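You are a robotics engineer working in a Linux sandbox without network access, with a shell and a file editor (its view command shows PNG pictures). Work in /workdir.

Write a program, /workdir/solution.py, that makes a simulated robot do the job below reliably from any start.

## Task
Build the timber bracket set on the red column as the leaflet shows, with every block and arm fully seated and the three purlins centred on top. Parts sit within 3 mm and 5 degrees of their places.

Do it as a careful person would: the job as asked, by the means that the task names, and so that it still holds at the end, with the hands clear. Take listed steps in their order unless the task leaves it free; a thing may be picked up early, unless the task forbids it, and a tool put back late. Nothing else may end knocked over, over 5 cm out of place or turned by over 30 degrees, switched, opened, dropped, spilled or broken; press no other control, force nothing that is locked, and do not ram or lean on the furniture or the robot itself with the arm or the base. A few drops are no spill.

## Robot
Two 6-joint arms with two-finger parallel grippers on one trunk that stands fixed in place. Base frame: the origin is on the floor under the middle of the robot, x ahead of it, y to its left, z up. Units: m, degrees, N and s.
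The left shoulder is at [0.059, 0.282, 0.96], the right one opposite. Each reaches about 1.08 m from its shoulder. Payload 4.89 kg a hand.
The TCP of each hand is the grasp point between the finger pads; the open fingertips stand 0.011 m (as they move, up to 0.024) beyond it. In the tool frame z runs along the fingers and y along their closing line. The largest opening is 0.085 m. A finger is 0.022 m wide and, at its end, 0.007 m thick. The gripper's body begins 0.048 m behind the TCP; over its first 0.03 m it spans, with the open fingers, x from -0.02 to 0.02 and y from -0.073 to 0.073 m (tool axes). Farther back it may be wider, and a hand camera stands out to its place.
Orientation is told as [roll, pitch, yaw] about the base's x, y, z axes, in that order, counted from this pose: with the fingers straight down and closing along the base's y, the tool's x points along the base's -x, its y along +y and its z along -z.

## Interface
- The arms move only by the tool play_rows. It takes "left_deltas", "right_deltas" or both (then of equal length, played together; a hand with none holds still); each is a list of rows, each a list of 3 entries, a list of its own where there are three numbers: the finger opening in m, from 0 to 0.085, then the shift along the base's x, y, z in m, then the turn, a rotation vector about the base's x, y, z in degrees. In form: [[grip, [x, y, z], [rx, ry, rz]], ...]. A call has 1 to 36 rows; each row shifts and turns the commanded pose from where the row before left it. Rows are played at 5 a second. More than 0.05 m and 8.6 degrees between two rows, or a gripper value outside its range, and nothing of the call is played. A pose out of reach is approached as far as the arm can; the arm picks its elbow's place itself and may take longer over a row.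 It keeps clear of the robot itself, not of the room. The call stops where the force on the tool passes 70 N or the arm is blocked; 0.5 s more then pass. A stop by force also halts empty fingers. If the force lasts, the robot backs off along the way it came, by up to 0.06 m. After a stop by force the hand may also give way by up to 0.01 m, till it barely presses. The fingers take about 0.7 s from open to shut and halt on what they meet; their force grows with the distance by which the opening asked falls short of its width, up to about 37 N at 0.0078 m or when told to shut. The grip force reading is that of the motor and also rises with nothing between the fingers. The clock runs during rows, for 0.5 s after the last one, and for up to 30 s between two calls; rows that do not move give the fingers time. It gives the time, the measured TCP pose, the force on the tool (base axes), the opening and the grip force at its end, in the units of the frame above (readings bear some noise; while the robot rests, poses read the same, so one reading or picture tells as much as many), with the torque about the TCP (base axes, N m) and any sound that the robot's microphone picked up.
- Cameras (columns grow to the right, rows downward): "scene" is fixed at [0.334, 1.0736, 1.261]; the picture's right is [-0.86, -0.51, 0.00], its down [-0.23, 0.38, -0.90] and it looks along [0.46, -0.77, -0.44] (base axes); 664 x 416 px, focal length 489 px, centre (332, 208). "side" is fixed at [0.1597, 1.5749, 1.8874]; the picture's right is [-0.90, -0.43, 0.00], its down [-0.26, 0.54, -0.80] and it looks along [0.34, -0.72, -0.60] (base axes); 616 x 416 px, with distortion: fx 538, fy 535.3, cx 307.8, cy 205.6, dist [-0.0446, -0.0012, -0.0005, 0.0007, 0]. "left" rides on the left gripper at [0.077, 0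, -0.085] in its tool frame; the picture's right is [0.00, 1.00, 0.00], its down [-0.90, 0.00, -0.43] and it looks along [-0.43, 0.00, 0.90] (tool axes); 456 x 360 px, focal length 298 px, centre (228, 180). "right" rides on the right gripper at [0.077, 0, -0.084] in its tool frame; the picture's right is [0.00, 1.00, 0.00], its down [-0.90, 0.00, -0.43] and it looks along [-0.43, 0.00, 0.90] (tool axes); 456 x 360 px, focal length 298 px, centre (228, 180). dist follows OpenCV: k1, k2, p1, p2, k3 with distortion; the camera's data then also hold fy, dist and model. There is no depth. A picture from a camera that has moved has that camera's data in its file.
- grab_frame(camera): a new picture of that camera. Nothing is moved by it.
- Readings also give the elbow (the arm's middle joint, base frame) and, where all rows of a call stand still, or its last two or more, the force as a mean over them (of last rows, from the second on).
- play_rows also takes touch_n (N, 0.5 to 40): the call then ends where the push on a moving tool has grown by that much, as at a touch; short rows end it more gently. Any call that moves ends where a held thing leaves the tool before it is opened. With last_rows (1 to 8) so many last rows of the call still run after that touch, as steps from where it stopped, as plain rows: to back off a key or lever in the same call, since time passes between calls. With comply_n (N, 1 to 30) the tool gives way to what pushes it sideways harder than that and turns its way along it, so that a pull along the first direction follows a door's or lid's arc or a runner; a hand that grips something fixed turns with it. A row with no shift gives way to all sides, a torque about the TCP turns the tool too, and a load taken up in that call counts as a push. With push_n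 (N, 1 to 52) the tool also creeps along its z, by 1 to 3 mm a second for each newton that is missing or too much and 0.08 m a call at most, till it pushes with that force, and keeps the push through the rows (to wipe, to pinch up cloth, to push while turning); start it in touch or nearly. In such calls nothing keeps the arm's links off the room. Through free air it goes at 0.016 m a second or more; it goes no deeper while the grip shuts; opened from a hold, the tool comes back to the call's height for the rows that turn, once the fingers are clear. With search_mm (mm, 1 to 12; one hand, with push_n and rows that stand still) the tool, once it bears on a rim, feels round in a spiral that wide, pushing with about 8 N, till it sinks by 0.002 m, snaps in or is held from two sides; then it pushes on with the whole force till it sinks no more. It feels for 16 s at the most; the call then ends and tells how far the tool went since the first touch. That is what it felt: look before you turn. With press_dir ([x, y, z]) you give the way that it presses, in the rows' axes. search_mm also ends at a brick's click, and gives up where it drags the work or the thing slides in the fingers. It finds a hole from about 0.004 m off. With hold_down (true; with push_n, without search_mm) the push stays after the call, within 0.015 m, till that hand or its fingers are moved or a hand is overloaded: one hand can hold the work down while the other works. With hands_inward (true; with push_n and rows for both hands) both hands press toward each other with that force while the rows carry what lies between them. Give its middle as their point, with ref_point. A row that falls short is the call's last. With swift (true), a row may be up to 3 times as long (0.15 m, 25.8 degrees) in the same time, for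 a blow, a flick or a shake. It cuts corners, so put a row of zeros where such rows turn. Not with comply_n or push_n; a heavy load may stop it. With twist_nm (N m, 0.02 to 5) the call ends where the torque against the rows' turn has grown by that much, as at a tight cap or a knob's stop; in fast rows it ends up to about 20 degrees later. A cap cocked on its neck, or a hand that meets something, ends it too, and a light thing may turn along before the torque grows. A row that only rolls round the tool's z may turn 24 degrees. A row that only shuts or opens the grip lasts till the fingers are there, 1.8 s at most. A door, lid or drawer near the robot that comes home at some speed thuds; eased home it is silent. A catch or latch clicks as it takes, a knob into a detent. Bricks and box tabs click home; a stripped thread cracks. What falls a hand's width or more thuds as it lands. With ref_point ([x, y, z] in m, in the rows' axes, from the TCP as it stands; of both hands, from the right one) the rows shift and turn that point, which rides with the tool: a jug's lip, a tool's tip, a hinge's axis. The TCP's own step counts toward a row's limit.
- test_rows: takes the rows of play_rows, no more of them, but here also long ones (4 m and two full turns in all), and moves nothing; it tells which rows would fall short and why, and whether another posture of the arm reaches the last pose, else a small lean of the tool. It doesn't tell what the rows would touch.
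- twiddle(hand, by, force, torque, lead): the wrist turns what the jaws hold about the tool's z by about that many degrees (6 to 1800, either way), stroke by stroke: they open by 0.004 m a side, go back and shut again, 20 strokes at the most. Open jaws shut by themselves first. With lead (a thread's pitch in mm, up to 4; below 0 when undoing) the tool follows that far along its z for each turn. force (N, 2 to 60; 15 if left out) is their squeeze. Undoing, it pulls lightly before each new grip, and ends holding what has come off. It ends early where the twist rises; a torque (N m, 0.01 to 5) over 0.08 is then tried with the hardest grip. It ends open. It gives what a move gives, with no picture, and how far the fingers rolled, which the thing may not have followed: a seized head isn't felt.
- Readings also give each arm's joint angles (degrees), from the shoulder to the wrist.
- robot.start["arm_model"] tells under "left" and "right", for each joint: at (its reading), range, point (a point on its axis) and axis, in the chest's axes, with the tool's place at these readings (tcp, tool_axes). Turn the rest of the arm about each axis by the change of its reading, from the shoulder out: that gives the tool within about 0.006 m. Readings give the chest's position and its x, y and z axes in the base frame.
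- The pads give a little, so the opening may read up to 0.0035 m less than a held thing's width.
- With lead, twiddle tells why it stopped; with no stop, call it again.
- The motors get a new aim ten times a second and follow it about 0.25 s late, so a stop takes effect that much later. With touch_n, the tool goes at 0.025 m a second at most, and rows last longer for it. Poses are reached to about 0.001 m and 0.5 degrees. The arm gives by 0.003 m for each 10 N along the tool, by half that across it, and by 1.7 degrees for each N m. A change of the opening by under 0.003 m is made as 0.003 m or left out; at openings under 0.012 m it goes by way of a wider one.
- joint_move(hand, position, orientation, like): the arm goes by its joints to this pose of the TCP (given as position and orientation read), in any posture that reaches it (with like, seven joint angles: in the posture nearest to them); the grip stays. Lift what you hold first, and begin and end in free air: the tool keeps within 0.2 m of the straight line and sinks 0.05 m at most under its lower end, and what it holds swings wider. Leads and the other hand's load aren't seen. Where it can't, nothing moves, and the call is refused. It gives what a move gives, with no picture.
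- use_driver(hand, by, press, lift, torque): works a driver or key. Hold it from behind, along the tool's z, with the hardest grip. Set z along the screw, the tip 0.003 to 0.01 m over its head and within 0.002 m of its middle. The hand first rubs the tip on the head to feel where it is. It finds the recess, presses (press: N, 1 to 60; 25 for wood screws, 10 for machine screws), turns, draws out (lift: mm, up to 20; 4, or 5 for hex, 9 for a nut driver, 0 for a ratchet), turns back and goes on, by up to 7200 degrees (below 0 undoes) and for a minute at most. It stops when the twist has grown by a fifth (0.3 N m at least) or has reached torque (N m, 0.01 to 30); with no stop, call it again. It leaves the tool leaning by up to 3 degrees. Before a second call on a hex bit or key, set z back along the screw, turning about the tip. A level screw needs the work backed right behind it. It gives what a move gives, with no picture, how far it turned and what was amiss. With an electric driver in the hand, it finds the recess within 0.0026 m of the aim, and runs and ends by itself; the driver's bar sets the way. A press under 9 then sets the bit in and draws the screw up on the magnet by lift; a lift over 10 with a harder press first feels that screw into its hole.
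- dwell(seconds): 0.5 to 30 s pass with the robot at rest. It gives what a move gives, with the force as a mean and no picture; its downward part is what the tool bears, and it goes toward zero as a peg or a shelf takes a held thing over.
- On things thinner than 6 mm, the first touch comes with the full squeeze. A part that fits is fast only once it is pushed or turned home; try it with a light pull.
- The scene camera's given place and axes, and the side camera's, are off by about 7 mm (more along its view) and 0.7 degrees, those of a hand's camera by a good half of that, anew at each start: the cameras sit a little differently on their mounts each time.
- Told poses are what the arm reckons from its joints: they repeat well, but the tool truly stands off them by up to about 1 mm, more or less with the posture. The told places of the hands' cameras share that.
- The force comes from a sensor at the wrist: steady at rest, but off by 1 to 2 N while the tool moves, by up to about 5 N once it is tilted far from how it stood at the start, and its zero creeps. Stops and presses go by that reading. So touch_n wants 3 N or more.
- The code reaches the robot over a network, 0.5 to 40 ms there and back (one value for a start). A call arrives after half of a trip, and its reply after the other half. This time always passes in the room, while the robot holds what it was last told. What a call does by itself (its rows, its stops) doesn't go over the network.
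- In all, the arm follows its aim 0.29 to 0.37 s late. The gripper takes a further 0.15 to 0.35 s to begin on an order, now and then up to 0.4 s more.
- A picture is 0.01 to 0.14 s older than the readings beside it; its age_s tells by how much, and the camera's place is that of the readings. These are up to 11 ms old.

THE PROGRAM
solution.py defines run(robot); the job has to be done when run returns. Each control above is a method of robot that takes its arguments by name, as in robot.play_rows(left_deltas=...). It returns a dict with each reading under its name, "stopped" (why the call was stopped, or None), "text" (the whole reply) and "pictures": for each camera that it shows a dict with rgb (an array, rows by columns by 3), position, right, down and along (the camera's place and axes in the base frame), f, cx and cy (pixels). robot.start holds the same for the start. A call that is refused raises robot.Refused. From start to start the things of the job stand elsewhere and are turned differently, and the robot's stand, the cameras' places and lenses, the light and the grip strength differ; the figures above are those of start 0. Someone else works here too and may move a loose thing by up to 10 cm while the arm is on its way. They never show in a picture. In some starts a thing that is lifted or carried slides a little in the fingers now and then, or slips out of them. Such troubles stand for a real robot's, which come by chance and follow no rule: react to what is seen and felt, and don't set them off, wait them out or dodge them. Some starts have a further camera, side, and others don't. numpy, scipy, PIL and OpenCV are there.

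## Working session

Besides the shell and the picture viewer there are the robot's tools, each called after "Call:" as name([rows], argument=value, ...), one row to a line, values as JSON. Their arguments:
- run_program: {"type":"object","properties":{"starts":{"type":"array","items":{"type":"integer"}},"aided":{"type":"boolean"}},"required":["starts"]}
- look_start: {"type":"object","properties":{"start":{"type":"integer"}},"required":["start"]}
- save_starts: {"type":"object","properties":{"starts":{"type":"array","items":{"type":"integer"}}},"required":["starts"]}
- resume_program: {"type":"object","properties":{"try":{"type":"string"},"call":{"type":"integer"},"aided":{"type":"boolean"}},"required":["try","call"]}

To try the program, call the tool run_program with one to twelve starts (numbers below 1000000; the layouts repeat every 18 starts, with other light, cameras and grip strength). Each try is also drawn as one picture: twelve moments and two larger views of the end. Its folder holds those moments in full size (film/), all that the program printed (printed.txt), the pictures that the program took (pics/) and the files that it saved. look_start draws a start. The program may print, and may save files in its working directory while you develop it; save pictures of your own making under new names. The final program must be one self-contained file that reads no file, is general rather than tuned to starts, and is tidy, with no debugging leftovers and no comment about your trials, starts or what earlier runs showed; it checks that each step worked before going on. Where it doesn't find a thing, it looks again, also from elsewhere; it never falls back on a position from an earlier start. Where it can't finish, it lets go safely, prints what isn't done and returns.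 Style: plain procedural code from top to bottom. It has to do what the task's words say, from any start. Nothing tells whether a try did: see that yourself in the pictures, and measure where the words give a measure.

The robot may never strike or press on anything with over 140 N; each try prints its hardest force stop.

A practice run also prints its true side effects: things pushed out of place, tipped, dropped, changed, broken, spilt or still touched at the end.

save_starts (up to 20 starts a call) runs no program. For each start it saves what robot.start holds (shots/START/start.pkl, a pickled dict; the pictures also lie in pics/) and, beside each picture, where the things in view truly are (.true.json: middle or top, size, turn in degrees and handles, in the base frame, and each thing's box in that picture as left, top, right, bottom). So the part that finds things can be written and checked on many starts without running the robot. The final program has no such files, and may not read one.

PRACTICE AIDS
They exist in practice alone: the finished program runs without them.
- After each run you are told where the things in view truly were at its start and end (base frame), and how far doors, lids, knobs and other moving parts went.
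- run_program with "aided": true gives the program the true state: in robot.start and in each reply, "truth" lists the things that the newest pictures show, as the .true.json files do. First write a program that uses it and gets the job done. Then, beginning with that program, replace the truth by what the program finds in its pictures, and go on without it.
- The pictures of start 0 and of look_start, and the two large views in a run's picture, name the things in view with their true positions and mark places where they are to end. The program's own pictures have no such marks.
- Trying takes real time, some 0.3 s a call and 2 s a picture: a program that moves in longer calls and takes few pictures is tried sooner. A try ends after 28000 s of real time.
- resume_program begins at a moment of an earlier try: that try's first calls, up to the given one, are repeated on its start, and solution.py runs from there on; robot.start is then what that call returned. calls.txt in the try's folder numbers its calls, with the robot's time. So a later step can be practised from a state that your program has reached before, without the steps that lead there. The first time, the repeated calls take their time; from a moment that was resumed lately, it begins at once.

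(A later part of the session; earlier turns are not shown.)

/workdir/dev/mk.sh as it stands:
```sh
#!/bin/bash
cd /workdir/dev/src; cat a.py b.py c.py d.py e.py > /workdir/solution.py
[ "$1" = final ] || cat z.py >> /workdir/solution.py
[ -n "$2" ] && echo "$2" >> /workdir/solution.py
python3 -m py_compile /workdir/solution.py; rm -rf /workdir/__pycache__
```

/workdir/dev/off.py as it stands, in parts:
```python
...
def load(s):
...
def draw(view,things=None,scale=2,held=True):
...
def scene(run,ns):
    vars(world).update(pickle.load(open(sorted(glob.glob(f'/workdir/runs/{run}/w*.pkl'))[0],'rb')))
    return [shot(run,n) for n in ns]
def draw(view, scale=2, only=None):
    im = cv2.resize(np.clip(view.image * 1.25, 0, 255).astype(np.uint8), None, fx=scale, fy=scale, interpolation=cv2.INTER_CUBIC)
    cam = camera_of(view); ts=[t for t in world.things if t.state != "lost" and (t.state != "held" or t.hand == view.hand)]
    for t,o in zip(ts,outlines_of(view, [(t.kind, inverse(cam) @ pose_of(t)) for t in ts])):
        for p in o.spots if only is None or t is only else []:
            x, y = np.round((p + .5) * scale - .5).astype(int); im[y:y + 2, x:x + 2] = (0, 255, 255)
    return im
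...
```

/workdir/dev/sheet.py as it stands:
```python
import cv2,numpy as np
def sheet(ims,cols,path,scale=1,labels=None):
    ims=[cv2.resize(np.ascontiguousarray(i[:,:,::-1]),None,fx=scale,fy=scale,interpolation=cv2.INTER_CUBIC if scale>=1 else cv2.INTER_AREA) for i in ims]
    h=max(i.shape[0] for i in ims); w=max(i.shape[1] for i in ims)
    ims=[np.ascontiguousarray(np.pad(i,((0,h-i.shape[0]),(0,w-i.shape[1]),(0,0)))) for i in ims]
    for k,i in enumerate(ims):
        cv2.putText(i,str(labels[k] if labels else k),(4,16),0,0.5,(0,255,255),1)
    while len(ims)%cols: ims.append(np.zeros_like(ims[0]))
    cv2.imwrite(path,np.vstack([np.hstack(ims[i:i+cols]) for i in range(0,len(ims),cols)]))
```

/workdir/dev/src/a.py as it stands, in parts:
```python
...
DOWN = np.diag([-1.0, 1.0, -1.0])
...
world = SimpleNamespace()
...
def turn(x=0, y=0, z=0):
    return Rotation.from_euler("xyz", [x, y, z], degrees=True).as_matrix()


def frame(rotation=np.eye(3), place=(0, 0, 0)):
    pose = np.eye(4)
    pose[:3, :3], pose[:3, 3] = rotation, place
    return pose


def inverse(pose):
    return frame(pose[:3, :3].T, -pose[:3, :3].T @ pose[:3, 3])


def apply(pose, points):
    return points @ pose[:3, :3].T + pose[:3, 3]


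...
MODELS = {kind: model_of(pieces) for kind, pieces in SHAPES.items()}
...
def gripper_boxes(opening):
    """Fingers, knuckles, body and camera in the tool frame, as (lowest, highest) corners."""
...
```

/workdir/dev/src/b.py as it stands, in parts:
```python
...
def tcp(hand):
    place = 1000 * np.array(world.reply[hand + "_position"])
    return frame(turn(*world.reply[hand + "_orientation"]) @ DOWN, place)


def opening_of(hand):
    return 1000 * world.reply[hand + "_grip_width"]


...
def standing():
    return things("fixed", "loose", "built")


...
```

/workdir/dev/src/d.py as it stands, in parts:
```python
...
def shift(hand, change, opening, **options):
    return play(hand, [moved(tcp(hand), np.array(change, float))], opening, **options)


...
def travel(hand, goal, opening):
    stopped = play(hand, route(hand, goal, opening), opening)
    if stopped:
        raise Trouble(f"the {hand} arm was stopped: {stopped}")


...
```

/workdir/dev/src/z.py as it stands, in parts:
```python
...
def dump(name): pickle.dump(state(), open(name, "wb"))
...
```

Call:
run_program(starts=[0,9,2,5], aided=true)

```text
start 0: the program ran to its end; ended at 3739 s after 1319 calls; force stops 0; side effects: bracket arm on the floor; picture: runs/020_start0/film.png
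truly, at the start (base frame, m): large cap block middle [0.966, 0.535, 0.759], turned 172.0 degrees; short bracket arm middle [0.927, 0.287, 0.758], turned 158.0 degrees; crossing bracket arm middle [0.687, 0.088, 0.758], turned 131.0 degrees; cross slotted block middle [0.75, -0.254, 0.751], turned 112.0 degrees; cross slotted block middle [0.718, -0.053, 0.751], turned -73.0 degrees; bearing block middle [0.674, -0.119, 0.751], turned -169.0 degrees; bearing block middle [0.996, -0.245, 0.751], turned 137.0 degrees; long bracket arm middle [0.796, 0.419, 0.759], turned 5.0 degrees; short bracket arm middle [0.981, 0.015, 0.758], turned -16.0 degrees; short bracket arm middle [0.841, -0.195, 0.758], turned 115.0 degrees; beaked cross beam middle [0.801, 0.485, 0.755], turned 1.0 degrees; bearing block middle [0.678, -0.198, 0.751], turned 111.0 degrees; bearing block middle [0.803, -0.059, 0.751], turned 31.0 degrees; bearing block middle [0.817, 0.007, 0.751], turned -120.0 degrees; bearing block middle [0.933, 0.106, 0.751], turned 163.0 degrees; bearing block middle [0.888, -0.32, 0.751], turned -128.0 degrees
truly, at the end (base frame, m): large cap block middle [0.822, 0.163, 0.825], turned 90.0 degrees; short bracket arm middle [0.825, 0.168, 0.847], turned -89.0 degrees; crossing bracket arm middle [0.825, 0.168, 0.849], turned -1.0 degrees; cross slotted block middle [0.768, 0.174, 0.88], turned -1.0 degrees; cross slotted block middle [0.89, 0.172, 0.862], turned -88.0 degrees; bearing block middle [0.638, -0.178, 0.751], turned -173.0 degrees; bearing block middle [0.996, -0.245, 0.751], turned 137.0 degrees; long bracket arm middle [0.867, -0.001, 0.757], turned -82.0 degrees; short bracket arm middle [0.893, 0.186, 0.879], turned 92.0 degrees; short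 bracket arm middle [0.589, -0.079, 0.01], turned 6.0 degrees; beaked cross beam middle [0.801, 0.485, 0.755], turned 1.0 degrees; bearing block middle [0.679, -0.202, 0.751], turned 117.0 degrees; bearing block middle [0.828, 0.111, 0.881], turned 91.0 degrees; bearing block middle [0.826, 0.233, 0.859], turned 91.0 degrees; bearing block middle [0.66, 0.02, 0.751], turned 180.0 degrees; bearing block middle [0.875, -0.294, 0.751], turned -88.0 degrees
[(2, 'pile'), (4, 'side'), (8, 'pile'), (10, 'pile'), (13, 'pile'), (15, 'top'), (16, 'top')]
a crossing arm slipped out of the fingers
a crossing arm is not where it was
a bearing block slipped out of the fingers
a short arm slipped out of the fingers
a short arm is not where it was
not found: short arm
not found: short arm
not found: short arm
not found: short arm
a short arm is not where it was
a short arm is not where it was
the fingers missed a short arm
not found: short arm
not found: short arm
the fingers missed a short arm
a short arm is not where it was
the short arm has shifted in the fingers
the fingers missed a short arm
a fallen short arm is out of reach
Not done: step 9, the short arm at x -62 mm, y 0 mm on the column.
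Not done: step 10, the long arm at x 0 mm, y 0 mm on the column.
Not done: step 11, the beam at x 0 mm, y 0 mm on the column.
Not done: step 12, the bearing block at x 62 mm, y 62 mm on the column.
Not done: step 13, the bearing block at x -62 mm, y -62 mm on the column.
Not done: step 14, the bearing block at x 62 mm, y -62 mm on the column.
Not done: step 15, the bearing block at x -62 mm, y 62 mm on the column.
Not done: step 16, the bearing block at x 0 mm, y 120 mm on the column.
Not done: step 17, the bearing block at x 0 mm, y -120 mm on the column.
Not done: step 18, the short purlin at x 62 mm, y 0 mm on the column.
Not done: step 19, the short purlin at x -62 mm, y 0 mm on the column.
Not done: step 20, the long purlin at x 0 mm, y 0 mm on the column.
built 8 pictures 503 {'line': 50, 'fail': 0, 'reloc': 7}

start 9: the program ran to its end; ended at 2744 s after 772 calls; force stops 0; side effects: bracket cap on the floor; picture: runs/020_start9/film.png
truly, at the start (base frame, m): large cap block middle [0.903, 0.416, 0.759], turned 85.0 degrees; short bracket arm middle [0.719, 0.183, 0.758], turned -179.0 degrees; crossing bracket arm middle [0.664, -0.007, 0.758], turned -74.0 degrees; cross slotted block middle [0.672, -0.351, 0.751], turned 157.0 degrees; cross slotted block middle [0.801, -0.187, 0.751], turned -31.0 degrees; bearing block middle [1.004, -0.158, 0.751], turned 21.0 degrees; bearing block middle [0.874, -0.344, 0.751], turned 135.0 degrees; long bracket arm middle [0.82, 0.329, 0.759], turned 5.0 degrees; short bracket arm middle [0.67, -0.228, 0.758], turned -95.0 degrees; short bracket arm middle [0.898, 0.127, 0.758], turned -52.0 degrees; beaked cross beam middle [0.74, 0.41, 0.755], turned -12.0 degrees; bearing block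 middle [0.781, -0.306, 0.751], turned 152.0 degrees; bearing block middle [0.608, -0.146, 0.751], turned 104.0 degrees; bearing block middle [0.859, -0.064, 0.751], turned -82.0 degrees; bearing block middle [0.595, -0.083, 0.751], turned -18.0 degrees; bearing block middle [0.756, -0.059, 0.751], turned 155.0 degrees
truly, at the end (base frame, m): large cap block middle [0.557, 0.641, 0.019], turned -94.0 degrees; short bracket arm middle [0.719, 0.183, 0.758], turned -179.0 degrees; crossing bracket arm middle [0.664, -0.007, 0.758], turned -74.0 degrees; cross slotted block middle [0.672, -0.351, 0.751], turned 157.0 degrees; cross slotted block middle [0.801, -0.187, 0.751], turned -31.0 degrees; bearing block middle [1.004, -0.158, 0.751], turned 21.0 degrees; bearing block middle [0.874, -0.344, 0.751], turned 135.0 degrees; long bracket arm middle [0.82, 0.329, 0.759], turned 5.0 degrees; short bracket arm middle [0.67, -0.228, 0.759], turned -95.0 degrees; short bracket arm middle [0.898, 0.127, 0.758], turned -52.0 degrees; beaked cross beam middle [0.74, 0.41, 0.755], turned -12.0 degrees; bearing block middle [0.781, -0.306, 0.751], turned 152.0 degrees; bearing block middle [0.648, -0.135, 0.751], turned 104.0 degrees; bearing block middle [0.859, -0.064, 0.751], turned -82.0 degrees; bearing block middle [0.595, -0.083, 0.751], turned -18.0 degrees; bearing block middle [0.756, -0.059, 0.751], turned 155.0 degrees
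[(0, 'pile'), (3, 'top'), (4, 'side'), (7, 'plate'), (14, 'side'), (15, 'top'), (19, 'plate')]
a cap block slipped out of the fingers
not found: cap block
not found: cap block
a cap block is not where it was
not found: cap block
not found: cap block
a cap block is not where it was
not found: cap block
not found: cap block
not found: cap block
not found: cap block
not found: cap block
not found: cap block
not found: cap block
not found: cap block
not found: cap block
Not done: step 1, the cap block at x 0 mm, y 0 mm on the column.
Not done: step 2, the short arm at x 0 mm, y 0 mm on the column.
Not done: step 3, the crossing arm at x 0 mm, y 0 mm on the column.
Not done: step 4, the bearing block at x 0 mm, y 62 mm on the column.
Not done: step 5, the bearing block at x 0 mm, y -62 mm on the column.
Not done: step 6, the cross slotted block at x 62 mm, y 0 mm on the column.
Not done: step 7, the cross slotted block at x -62 mm, y 0 mm on the column.
Not done: step 8, the short arm at x 62 mm, y 0 mm on the column.
Not done: step 9, the short arm at x -62 mm, y 0 mm on the column.
Not done: step 10, the long arm at x 0 mm, y 0 mm on the column.
Not done: step 11, the beam at x 0 mm, y 0 mm on the column.
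Not done: step 12, the bearing block at x 62 mm, y 62 mm on the column.
Not done: step 13, the bearing block at x -62 mm, y -62 mm on the column.
Not done: step 14, the bearing block at x 62 mm, y -62 mm on the column.
Not done: step 15, the bearing block at x -62 mm, y 62 mm on the column.
Not done: step 16, the bearing block at x 0 mm, y 120 mm on the column.
Not done: step 17, the bearing block at x 0 mm, y -120 mm on the column.
Not done: step 18, the short purlin at x 62 mm, y 0 mm on the column.
Not done: step 19, the short purlin at x -62 mm, y 0 mm on the column.
Not done: step 20, the long purlin at x 0 mm, y 0 mm on the column.
built 0 pictures 355 {'line': 0, 'fail': 0, 'reloc': 0}

start 2: the program ran to its end; ended at 1269 s after 571 calls; force stops 0; side effects: none; picture: runs/020_start2/film.png
truly, at the start (base frame, m): large cap block middle [0.969, 0.477, 0.759], turned -37.0 degrees; short bracket arm middle [0.832, 0.199, 0.758], turned -7.0 degrees; crossing bracket arm middle [0.661, -0.046, 0.758], turned -72.0 degrees; cross slotted block middle [0.99, -0.196, 0.751], turned -96.0 degrees; cross slotted block middle [0.776, -0.241, 0.751], turned 54.0 degrees; bearing block middle [0.796, -0.101, 0.751], turned 16.0 degrees; bearing block middle [0.962, -0.375, 0.751], turned -25.0 degrees; long bracket arm middle [0.776, 0.329, 0.759], turned 7.0 degrees; short bracket arm middle [0.878, -0.247, 0.758], turned 100.0 degrees; short bracket arm middle [0.936, -0.068, 0.758], turned -179.0 degrees; beaked cross beam middle [0.807, 0.386, 0.755], turned -2.0 degrees; bearing block middle [0.732, -0.15, 0.751], turned 92.0 degrees; bearing block middle [0.818, -0.178, 0.751], turned 16.0 degrees; bearing block middle [0.628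, -0.342, 0.751], turned 85.0 degrees; bearing block middle [0.906, 0.09, 0.751], turned -167.0 degrees; bearing block middle [0.936, -0.14, 0.751], turned -9.0 degrees
truly, at the end (base frame, m): large cap block middle [0.77, 0.06, 0.82], turned 180.0 degrees; short bracket arm middle [0.769, 0.06, 0.842], turned -90.0 degrees; crossing bracket arm middle [0.769, 0.06, 0.842], turned 180.0 degrees; cross slotted block middle [0.99, -0.196, 0.751], turned -96.0 degrees; cross slotted block middle [0.776, -0.241, 0.751], turned 54.0 degrees; bearing block middle [0.796, -0.101, 0.751], turned 16.0 degrees; bearing block middle [0.962, -0.375, 0.751], turned -25.0 degrees; long bracket arm middle [0.776, 0.329, 0.759], turned 7.0 degrees; short bracket arm middle [0.878, -0.247, 0.758], turned 100.0 degrees; short bracket arm middle [0.936, -0.068, 0.758], turned -179.0 degrees; beaked cross beam middle [0.807, 0.386, 0.755], turned -2.0 degrees; bearing block middle [0.732, -0.15, 0.751], turned 92.0 degrees; bearing block middle [0.818, -0.178, 0.751], turned 16.0 degrees; bearing block middle [0.628, -0.342, 0.751], turned 85.0 degrees; bearing block middle [0.906, 0.09, 0.751], turned -167.0 degrees; bearing block middle [0.936, -0.14, 0.751], turned -9.0 degrees
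[(2, 'plate'), (4, 'side'), (6, 'plate'), (10, 'pile'), (13, 'plate'), (17, 'plate'), (18, 'plate')]
a crossing arm slipped out of the fingers
the fingers missed a bearing block
the fingers missed a bearing block
the fingers missed a bearing block
the fingers missed a bearing block
the fingers missed a bearing block
the fingers missed a bearing block
the fingers missed a bearing block
the fingers missed a bearing block
the fingers missed a bearing block
the fingers missed a bearing block
the fingers missed a bearing block
the fingers missed a bearing block
the fingers missed a bearing block
the fingers missed a bearing block
the fingers missed a bearing block
Not done: step 4, the bearing block at x 0 mm, y 62 mm on the column.
Not done: step 5, the bearing block at x 0 mm, y -62 mm on the column.
Not done: step 6, the cross slotted block at x 62 mm, y 0 mm on the column.
Not done: step 7, the cross slotted block at x -62 mm, y 0 mm on the column.
Not done: step 8, the short arm at x 62 mm, y 0 mm on the column.
Not done: step 9, the short arm at x -62 mm, y 0 mm on the column.
Not done: step 10, the long arm at x 0 mm, y 0 mm on the column.
Not done: step 11, the beam at x 0 mm, y 0 mm on the column.
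Not done: step 12, the bearing block at x 62 mm, y 62 mm on the column.
Not done: step 13, the bearing block at x -62 mm, y -62 mm on the column.
Not done: step 14, the bearing block at x 62 mm, y -62 mm on the column.
Not done: step 15, the bearing block at x -62 mm, y 62 mm on the column.
Not done: step 16, the bearing block at x 0 mm, y 120 mm on the column.
Not done: step 17, the bearing block at x 0 mm, y -120 mm on the column.
Not done: step 18, the short purlin at x 62 mm, y 0 mm on the column.
Not done: step 19, the short purlin at x -62 mm, y 0 mm on the column.
Not done: step 20, the long purlin at x 0 mm, y 0 mm on the column.
built 3 pictures 207 {'line': 17, 'fail': 0, 'reloc': 0}

start 5: the program ran to its end; ended at 1832 s after 1073 calls; force stops 0; side effects: none; picture: runs/020_start5/film.png
truly, at the start (base frame, m): large cap block middle [0.827, 0.607, 0.759], turned 12.0 degrees; short bracket arm middle [0.683, 0.191, 0.759], turned -90.0 degrees; crossing bracket arm middle [0.805, -0.009, 0.758], turned -164.0 degrees; cross slotted block middle [0.756, -0.203, 0.751], turned 141.0 degrees; cross slotted block middle [0.995, -0.114, 0.751], turned 175.0 degrees; bearing block middle [0.875, -0.32, 0.751], turned -91.0 degrees; bearing block middle [0.838, -0.235, 0.751], turned -149.0 degrees; long bracket arm middle [0.877, 0.193, 0.758], turned 144.0 degrees; short bracket arm middle [1.011, -0.309, 0.758], turned 127.0 degrees; short bracket arm middle [0.985, 0.015, 0.758], turned -161.0 degrees; beaked cross beam middle [0.826, 0.422, 0.755], turned -1.0 degrees; bearing block middle [0.927, -0.115, 0.751], turned 61.0 degrees; bearing block middle [0.813, -0.118, 0.751], turned 55.0 degrees; bearing block middle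 [0.744, -0.266, 0.751], turned -171.0 degrees; bearing block middle [0.914, -0.216, 0.751], turned 8.0 degrees; bearing block middle [0.704, 0.078, 0.751], turned -78.0 degrees
truly, at the end (base frame, m): large cap block middle [0.82, 0.11, 0.819], turned 0.0 degrees; short bracket arm middle [0.82, 0.11, 0.842], turned -90.0 degrees; crossing bracket arm middle [0.819, 0.11, 0.842], turned -180.0 degrees; cross slotted block middle [0.757, 0.11, 0.865], turned 90.0 degrees; cross slotted block middle [0.881, 0.11, 0.865], turned 180.0 degrees; bearing block middle [0.819, -0.01, 0.909], turned -90.0 degrees; bearing block middle [0.756, 0.172, 0.909], turned -89.0 degrees; long bracket arm middle [0.82, 0.11, 0.886], turned 90.0 degrees; short bracket arm middle [0.757, 0.11, 0.886], turned -89.0 degrees; short bracket arm middle [0.881, 0.11, 0.886], turned 90.0 degrees; beaked cross beam middle [0.819, 0.11, 0.883], turned 0.0 degrees; bearing block middle [0.82, 0.048, 0.865], turned 90.0 degrees; bearing block middle [0.882, 0.172, 0.909], turned -90.0 degrees; bearing block middle [0.82, 0.23, 0.909], turned -90.0 degrees; bearing block middle [0.881, 0.048, 0.909], turned -90.0 degrees; bearing block middle [0.82, 0.171, 0.865], turned -90.0 degrees
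[(4, 'plate'), (6, 'plate'), (9, 'side'), (15, 'side'), (17, 'plate'), (18, 'plate'), (19, 'pile')]
a bearing block slipped out of the fingers
a cross slotted block slipped out of the fingers
a bearing block slipped out of the fingers
a short purlin slipped out of the fingers
a short purlin slipped out of the fingers
the long purlin could not be lined up
built 20 pictures 396 {'line': 171, 'fail': 0, 'reloc': 4}
```

```bash
cd /workdir; awk '/STEP 3 /{n++} n==1||n==2' runs/020_start2/dev.txt | grep -v "sweep\|circle\|   " | cut -c1-260 | sed 's/  */ /g' | head -30; grep -c "PICK" runs/020_start2/dev.txt; grep -B6 "fingers missed" runs/015_start2/dev.txt | cut -c1-250
```

```text
[196 390] STEP 3 ('bearing block', 0, 62, 114, 90, 7)
[196 390] PICK advance bearing block [906.45 89.89 738.71] left t12 o-4 h10 c1.6 open 50
[197 398] play right park 27 [ 480.7 -479.4 1060. ] err 1.3 F [ 0.09 0.22 -0.06] w 85.2 
[198 404] play left pick 25 [904.7 89. 811.5] err 1.2 F [-0.16 0.12 0.64] w 49.9 
[199 404] look 73 pick sway [ 0.15 -0.4 -0.84 -0.14 -0.25 0.06]
[200 406] play left pick 1 [905.5 90.3 807.4] err 0.3 F [-0.38 0.19 0.64] w 49.9 
[201 408] play left pick 1 [906.9 90.8 775.8] err 4.5 F [ 3.69 -0.04 5.98] w 49.9 stopped in row 3 (left hand): the force on the tool changed by as much as was asked; the commanded pose now lies on the row's line, as far along as the tool got
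[202 409] play left pick 1 [906.9 90.7 775.9] err 0.1 F [0.27 0.08 1.46] w 49.9 
[203 411] play left pick 1 [906.8 90.9 817.9] err 0.5 F [-0.59 -0.06 -0.12] w 49.9 
[203 411] TROUBLE the fingers missed a bearing block
[205 420] play left park 25 [ 480.1 478.9 1058.9] err 1.1 F [-0.26 -0.13 0.58] w 84.7 
[213 431] SEARCH 74 bearing block loose [907.06 90.28 738.66] [0. 0. 1.] was [906.48 89.9 738.77]
[214 437] play right park 18 [ 479.5 -478.9 1058.3] err 1.1 F [-0.15 0.04 -0.59] w 85.2 
[218 445] look 79 inspect sway [ 0.39 -0.04 0.29 -0.03 0.03 -0.02]
[220 449] look 80 inspect sway [ 0.37 -0.34 0.31 -0.08 0.02 0.01]
[222 452] look 81 inspect sway [ 0.33 -0.16 0.31 -0.12 -0.01 0.01]
[222 452] INSPECT []
[222 452] STEP 3 ('bearing block', 0, 62, 114, 90, 7)
[222 452] PICK advance bearing block [906.49 89.96 738.6 ] left t12 o-4 h10 c1.1 open 50
[224 456] look 82 pick sway [ 0.88 -0.27 -0.49 -0.07 -0.13 0.01]
[226 460] play left pick 1 [905.9 90.4 777.4] err 6.5 F [0.8 0.1 2.1] w 49.9 stopped in row 2 (left hand): the force on the tool changed by as much as was asked; the commanded pose now lies on the row's line, as far along as the tool got
[227 461] play left pick 1 [905.8 90.4 777.5] err 0.1 F [-0.19 0.08 1.01] w 49.9 
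[228 463] play left pick 1 [906.1 90.1 819.5] err 0.2 F [-0.47 -0.09 0.49] w 49.9 
[228 463] TROUBLE the fingers missed a bearing block
[229 465] play left withdraw 5 [905.9 90.4 998.5] err 0.3 F [-1.02 0.33 0.56] w 49.9 
[230 471] play left park 25 [ 481.3 478.3 1058.2] err 1.7 F [0.11 0.11 0.06] w 84.7 
[239 488] play right park 18 [ 480.7 -480.1 1058.1] err 0.7 F [ 0.15 -0.1 -0.42] w 85.2 
[241 492] look 87 inspect sway [ 0.19 -0.33 0.18 -0.05 -0.02 0.01]
[245 500] look 89 inspect sway [ 0.36 -0.13 0.25 -0.03 0.01 0.02]
[247 504] INSPECT []
20
[137 239] play left pick 25 [904.3  89.5 812.8] err 1.6 F [-1.2  0.   0.6] w 50.4 
[138 239] look 57 pick sway [ 0.27 -0.69 -0.87 -0.12 -0.23  0.07]
[139 240] play left pick 1 [906.6  90.3 807.7] err 0.9 F [-0.7  0.1  0.8] w 50.4 
[140 243] play left pick 1 [906.4  91.1 775.9] err 4.1 F [-0.4 -0.5  1.3] w 50.4 stopped in row 3 (left hand): the force on the tool changed by as much as was asked; the commanded pose now lies on the row's line, as far along as the tool got
[141 244] play left pick 1 [906.5  91.1 776.1] err 0.2 F [-0.3 -0.2  0.8] w 50.4 
[142 246] play left pick 1 [906.7  91.  818.1] err 0.2 F [-0.9  0.3  0. ] w 50.4 
[142 246] TROUBLE the fingers missed a bearing block
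```

```bash
cd /workdir/dev; cat > x8.py <<'EOF'
from off import *
v=scene('020_start2',[73])[0]
T=tcp('left'); print(T)
for z in (775.8,777.4):
    T[:3,3]=[906.5,90.6,z]
    for t in standing():
        p=apply(inverse(T),apply(t.pose,MODELS[t.kind].body)); B=gripper_boxes(50)
        d=np.maximum(B[:,0]-p[:,None],p[:,None]-B[:,1]).max(-1)
        i,j=np.unravel_index(d.argmin(),d.shape)
        if d.min()<30: print(t.kind,t.state,d.min().round(1),p[i],'box',j)
cv2.imwrite('a.png',draw(v)[...,::-1])
EOF
python3 x8.py; ls ../runs/020_start2/film | head -20
```

```text
[[  0.96   0.22   0.2  904.7 ]
 [  0.21  -0.98   0.04  89.  ]
 [  0.21  -0.    -0.98 811.5 ]
 [  0.     0.     0.     1.  ]]
crossing arm built 6.0 [-45.     7.27 -88.25] box 8
bearing block loose 7.3 [-15.18  17.75  11.2 ] box 0
crossing arm built 6.3 [-45.33   7.27 -86.69] box 8
bearing block loose 7.3 [-15.51  17.75  12.77] box 0
00_0s.png
01_38s.png
02_83s.png
03_133s.png
04_195s.png
05_294s.png
06_371s.png
07_523s.png
08_768s.png
09_950s.png
10_1110s.png
11_1269s.png
```

```bash
cd /workdir/dev; ls ../runs/020_start2/ | head; ls ../runs/020_start2/pics | head -3; cat > x9.txt <<'EOF'
def run(robot):
    vars(world).update(pickle.load(open('/workdir/runs/020_start2/w0196.pkl','rb')))
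    world.robot, world.reply = robot, robot.start
    def pic(name):
        p = robot.grab_frame(camera="scene")["pictures"]["scene"]; pickle.dump((p, tcp("left"), opening_of("left")), open(name + ".pkl", "wb"))
    pic("contact")
    shift("left", [0, 0, 120, 0, 0, 0], 50)
    for k, yaw in enumerate((-59 + 90, -59, -59 - 90)):
        travel("left", frame(turn(z=yaw) @ DOWN, (500, 800, 1010)), 50); pic("side%d" % k)
EOF
./mk.sh dev "$(cat x9.txt)"
```

```text
calls.txt
dev.txt
film
film.png
ov
pics
printed.txt
solution.py
w0047.pkl
w0078.pkl
000_left.json
000_left.png
000_right.json
```

Call:
resume_program(try="020_start2", call=201)

```text
start 2: the program ran to its end; ended at 429 s after 9 calls; force stops 0; side effects: none; picture: runs/021_start2/film.png
truly, at the start (base frame, m): large cap block middle [0.969, 0.477, 0.759], turned -37.0 degrees; short bracket arm middle [0.832, 0.199, 0.758], turned -7.0 degrees; crossing bracket arm middle [0.661, -0.046, 0.758], turned -72.0 degrees; cross slotted block middle [0.99, -0.196, 0.751], turned -96.0 degrees; cross slotted block middle [0.776, -0.241, 0.751], turned 54.0 degrees; bearing block middle [0.796, -0.101, 0.751], turned 16.0 degrees; bearing block middle [0.962, -0.375, 0.751], turned -25.0 degrees; long bracket arm middle [0.776, 0.329, 0.759], turned 7.0 degrees; short bracket arm middle [0.878, -0.247, 0.758], turned 100.0 degrees; short bracket arm middle [0.936, -0.068, 0.758], turned -179.0 degrees; beaked cross beam middle [0.807, 0.386, 0.755], turned -2.0 degrees; bearing block middle [0.732, -0.15, 0.751], turned 92.0 degrees; bearing block middle [0.818, -0.178, 0.751], turned 16.0 degrees; bearing block middle [0.628, -0.342, 0.751], turned 85.0 degrees; bearing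 block middle [0.906, 0.09, 0.751], turned -167.0 degrees; bearing block middle [0.936, -0.14, 0.751], turned -9.0 degrees
truly, at the end (base frame, m): large cap block middle [0.77, 0.06, 0.82], turned -180.0 degrees; short bracket arm middle [0.77, 0.06, 0.842], turned -90.0 degrees; crossing bracket arm middle [0.77, 0.06, 0.842], turned -179.0 degrees; cross slotted block middle [0.99, -0.196, 0.751], turned -96.0 degrees; cross slotted block middle [0.776, -0.241, 0.751], turned 54.0 degrees; bearing block middle [0.796, -0.101, 0.751], turned 16.0 degrees; bearing block middle [0.962, -0.375, 0.751], turned -25.0 degrees; long bracket arm middle [0.776, 0.329, 0.759], turned 7.0 degrees; short bracket arm middle [0.878, -0.247, 0.758], turned 100.0 degrees; short bracket arm middle [0.936, -0.068, 0.758], turned -179.0 degrees; beaked cross beam middle [0.807, 0.386, 0.755], turned -2.0 degrees; bearing block middle [0.732, -0.15, 0.751], turned 92.0 degrees; bearing block middle [0.818, -0.178, 0.751], turned 16.0 degrees; bearing block middle [0.628, -0.342, 0.751], turned 85.0 degrees; bearing block middle [0.906, 0.09, 0.751], turned -167.0 degrees; bearing block middle [0.936, -0.14, 0.751], turned -9.0 degrees
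```

```bash
cd /workdir/dev; ls; wc -l src/*.py; cat mk.sh; cat src/a.py
```

```text
a.png
all0.png
all1.png
all2.png
b.png
base.py
c.png
col.py
exp2.pkl
f2.py
fake.py
fall.py
fit.pkl
fitgeo.py
forces.py
geo.pkl
geo.py
inject.txt
jam.py
mk.sh
o1.txt
o2.txt
off.py
q.py
sheet.py
src
src_v1
src_v2
src_v3
sub.py
t1.py
t10.py
t11.py
t2.py
t3.py
t4.py
t5.py
t6.py
t7.py
t8.py
t9.py
t_grip.py
truecam.py
w0.pkl
w1.pkl
w10.pkl
w11.pkl
w12.pkl
w13.pkl
w14.pkl
w15.pkl
w2.pkl
w3.pkl
w4.pkl
w5.pkl
w6.pkl
w7.pkl
w8.pkl
w9.pkl
x1.py
x2.txt
x3.py
x4.py
x5.py
x6.py
x7.txt
x8.py
x9.txt
  223 src/a.py
  376 src/b.py
  335 src/c.py
   59 src/collect.py
  288 src/d.py
  542 src/e.py
   86 src/z.py
 1909 total
#!/bin/bash
cd /workdir/dev/src; cat a.py b.py c.py d.py e.py > /workdir/solution.py
[ "$1" = final ] || cat z.py >> /workdir/solution.py
[ -n "$2" ] && echo "$2" >> /workdir/solution.py
python3 -m py_compile /workdir/solution.py; rm -rf /workdir/__pycache__
"""Builds the timber bracket set on the red column, in the leaflet's order.

All parts are found and followed in the hand cameras by fitting their edges. Each part is
held just over its joint, lined up by pictures and then lowered without pressing on the
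loose stack. Lengths are in mm, angles in degrees; a pose is a 4 x 4 matrix in the base frame.
"""
from contextlib import suppress
from functools import cache
from itertools import islice, product
from types import SimpleNamespace

import cv2
import numpy as np
from scipy.linalg import block_diag
from scipy.spatial import ConvexHull, cKDTree
from scipy.spatial.distance import cdist
from scipy.spatial.transform import Rotation

SIDE = {"left": 1, "right": -1}
DOWN = np.diag([-1.0, 1.0, -1.0])
RAD = np.pi / 180
world = SimpleNamespace()


class Trouble(Exception):
    """A step that did not work."""


# ---------------------------------------------------------------- poses

def turn(x=0, y=0, z=0):
    return Rotation.from_euler("xyz", [x, y, z], degrees=True).as_matrix()


def frame(rotation=np.eye(3), place=(0, 0, 0)):
    pose = np.eye(4)
    pose[:3, :3], pose[:3, 3] = rotation, place
    return pose


def inverse(pose):
    return frame(pose[:3, :3].T, -pose[:3, :3].T @ pose[:3, 3])


def apply(pose, points):
    return points @ pose[:3, :3].T + pose[:3, 3]


def moved(pose, change):
    """The pose shifted by change[:3] and turned about its own origin by the vector change[3:]."""
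    spin = cv2.Rodrigues(np.asarray(change[3:], float) * RAD)[0]
    return frame(spin @ pose[:3, :3], pose[:3, 3] + change[:3])


def difference(goal, pose):
    """The change that moves pose to goal."""
    spin = Rotation.from_matrix(goal[:3, :3] @ pose[:3, :3].T).as_rotvec(degrees=True)
    return np.r_[goal[:3, 3] - pose[:3, 3], spin]


def raised(pose, height):
    return frame(pose[:3, :3], pose[:3, 3] + [0, 0, height])


def yaw_of(pose):
    return np.arctan2(pose[1, 0], pose[0, 0]) / RAD


def wrap(angle, period=360):
    return (angle + period / 2) % period - period / 2


def unit(vectors):
    return vectors / np.maximum(np.linalg.norm(vectors, axis=-1, keepdims=True), 1e-9)


# ---------------------------------------------------------------- shapes
# A shape is a list of convex pieces. Its origin is the middle of its underside, and x runs
# along its length or its slot.

def box(x0, x1, y0, y1, z0, z1):
    return np.array([[x, y, z] for x in (x0, x1) for y in (y0, y1) for z in (z0, z1)], float)


def lattice(low, high):
    axes = [np.linspace(a, b, int((b - a) / 7) + 2) for a, b in zip(low, high)]
    return np.stack(np.meshgrid(*axes), -1).reshape(-1, 3)


def bar(profile):
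    return np.array([[x, y, z] for x, z in profile for y in (-10, 10)], float)


def both_ends(*pieces):
    return [piece * [end, 1, 1] for piece in pieces for end in (1, -1)]


def arm_shape(half, tenon, notch_up):
    curve = [(half - 34 + 34 * np.sin(a), 18.5 * (1 - np.cos(a))) for a in np.linspace(0, np.pi / 2, 9)]
    web = box(-10.3, 10.3, -10, 10, 0, 15) + [0, 0, 0 if notch_up else 15]
    return [web] + both_ends(bar([(10.3, 30), (10.3, 0), *curve, (half, 30)]),
                             box(tenon - 5, tenon + 5, -5, 5, 30, 37))


def block_shape(half, foot, waist, floor, height, crossed):
    body = np.vstack([box(-foot, foot, -foot, foot, 0, 0), box(-half, half, -half, half, waist, floor)])
    ear = box(10.3 if crossed else -half, half, 10.3, half, floor, height)
    ears = [ear, ear * [1, -1, 1]]
    return [body] + (both_ends(*ears) if crossed else ears)


def beam_shape():
    beak = bar([(72.3, 0), (95, 0), (115, 16.5), (103, 30), (72.3, 30)])
    return [box(-72.3, 72.3, -10, 10, 15, 30)] + both_ends(beak, box(10.3, 51.7, -10, 10, 0, 15))


def column_shape():
    drum = np.array([[r * np.cos(a), r * np.sin(a), z] for a in np.arange(40) * np.pi / 20
                     for r, z in ((30, 11), (30, 52), (27, 60))])
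    return [box(-65, 65, -65, 65, 0, 11), drum, box(-9, 9, -9, 9, 60, 71)]


SHAPES = {
    "column": column_shape(),
    "cap block": block_shape(28, 20, 15, 24, 39, True),
    "bearing block": block_shape(17, 12.5, 9, 14, 23, False),
    "cross slotted block": block_shape(19, 14, 9, 14, 23, True),
    "short arm": arm_shape(77, 62, True),
    "crossing arm": arm_shape(77, 62, False),
    "long arm": arm_shape(135, 120, True),
    "beam": beam_shape(),
    "short purlin": [box(-95, 95, -10, 10, 0, 20)],
    "long purlin": [box(-150, 150, -10, 10, 0, 20)],
}

# The leaflet's order: the kind, its x, y, z and yaw on the column, and how deep its joint is.
STEPS = [
    ("cap block", 0, 0, 60, 0, 11),
    ("short arm", 0, 0, 84, 90, 15),
    ("crossing arm", 0, 0, 84, 0, 30),
    *[("bearing block", 0, y, 114, 90, 7) for y in (62, -62)],
    *[("cross slotted block", x, 0, 114, 0, 7) for x in (62, -62)],
    *[("short arm", x, 0, 128, 90, 9) for x in (62, -62)],
    ("long arm", 0, 0, 128, 90, 9),
    ("beam", 0, 0, 128, 0, 30),
    *[("bearing block", end * x, end * y, 158, 90, 7) for x, y in ((62, 62), (62, -62), (0, 120)) for end in (1, -1)],
    *[("short purlin", x, 0, 172, 90, 9) for x in (62, -62)],
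    ("long purlin", 0, 0, 172, 90, 9),
]


def solid_of(pieces):
    """The bounding planes of all pieces, and where each piece's planes begin."""
    planes = [np.unique(ConvexHull(piece).equations.round(5) + 0.0, axis=0) for piece in pieces]
    return SimpleNamespace(planes=np.vstack(planes), corners=np.vstack(pieces),
                           starts=np.cumsum([0] + [len(p) for p in planes[:-1]]))


def inside(solid, points):
    depth = points @ solid.planes[:, :3].T + solid.planes[:, 3]
    return (np.maximum.reduceat(depth, solid.starts, axis=-1) < 1e-3).any(-1)


def model_of(pieces):
    """A shape with points along its edges, for pictures, and through its body, for clearance."""
    model, samples = solid_of(pieces), []
    for piece in pieces:
        hull = ConvexHull(piece)
        for face, neighbours in enumerate(hull.neighbors):
            for other in neighbours[neighbours > face]:
                normals = hull.equations[[face, other], :3]
                if normals[0] @ normals[1] < 0.99999:
                    a, b = piece[np.intersect1d(hull.simplices[face], hull.simplices[other])]
                    count = max(1, int(np.linalg.norm(b - a) / 1.3))
                    samples += [[a + (b - a) * (k + 0.5) / count, unit(b - a), *normals] for k in range(count)]
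    point, along, one, two = np.array(samples).transpose(1, 0, 2)
    angles = (np.arange(36)[:, None] + 0.5) * 10 * RAD
    ring = one[:, None] * np.cos(angles) + np.cross(along, one)[:, None] * np.sin(angles)
    filled = inside(model, point[:, None] + 0.1 * ring).sum(1)
    smooth = (one * two).sum(1) > 0.93
    keep = np.where(smooth, filled <= 19, (filled < 36) & (filled != 18))
    model.edges = [part[keep] for part in (point, along, one, two, smooth)]
    model.low, model.high = model.corners.min(0), model.corners.max(0)
    grid = lattice(model.low, model.high)
    model.body = np.vstack([grid[inside(model, grid)], point[keep][::4], model.corners])
    return model


MODELS = {kind: model_of(pieces) for kind, pieces in SHAPES.items()}


@cache
def likenesses(kind):
    """The turns about its own middle that leave a part looking the same."""
    middle = frame(place=(MODELS[kind].low + MODELS[kind].high) / 2)
    yaws = range(0, 360, 90 if kind in ("cap block", "cross slotted block") else 180)
    rolls = range(0, 360, 90 if "purlin" in kind else 360)
    return [middle @ frame(turn(x=roll, z=yaw)) @ inverse(middle) for yaw in yaws for roll in rolls]


def lies_of(kind):
    """The ways in which a part can lie on the bench, upright first."""
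    if "purlin" in kind:
        return [np.eye(3)]
    lies = [turn(x=roll) for roll in ((0, 90, 62, 180) if "block" in kind else (0, 90, 180))]
    return lies + ([turn(y=90), turn(y=62)] if kind == "bearing block" else [])


def fingertip(opening):
    """How far the fingertips stand beyond the TCP."""
    return 24 - 13 * (opening / 85) ** 2


@cache
def gripper_boxes(opening):
    """Fingers, knuckles, body and camera in the tool frame, as (lowest, highest) corners."""
    half, tip = opening / 2, fingertip(opening)
    finger = [((-11, half, tip - 12), (11, half + 7.5, tip)),
              ((-11.5, half, tip - 40), (11.5, half + 13, tip - 12)),
              ((-15, half, tip - 62), (15, half + 29, tip - 39)),
              ((-20, half - 4, -110), (20, max(62, half + 31), -43))]
    mirrored = [((a[0], -b[1], a[2]), (b[0], -a[1], b[2])) for a, b in finger]
    return np.array(finger + mirrored + [((-39, -42, -250), (39, 42, -66)), ((38, -17, -122), (97, 17, -76))])
```

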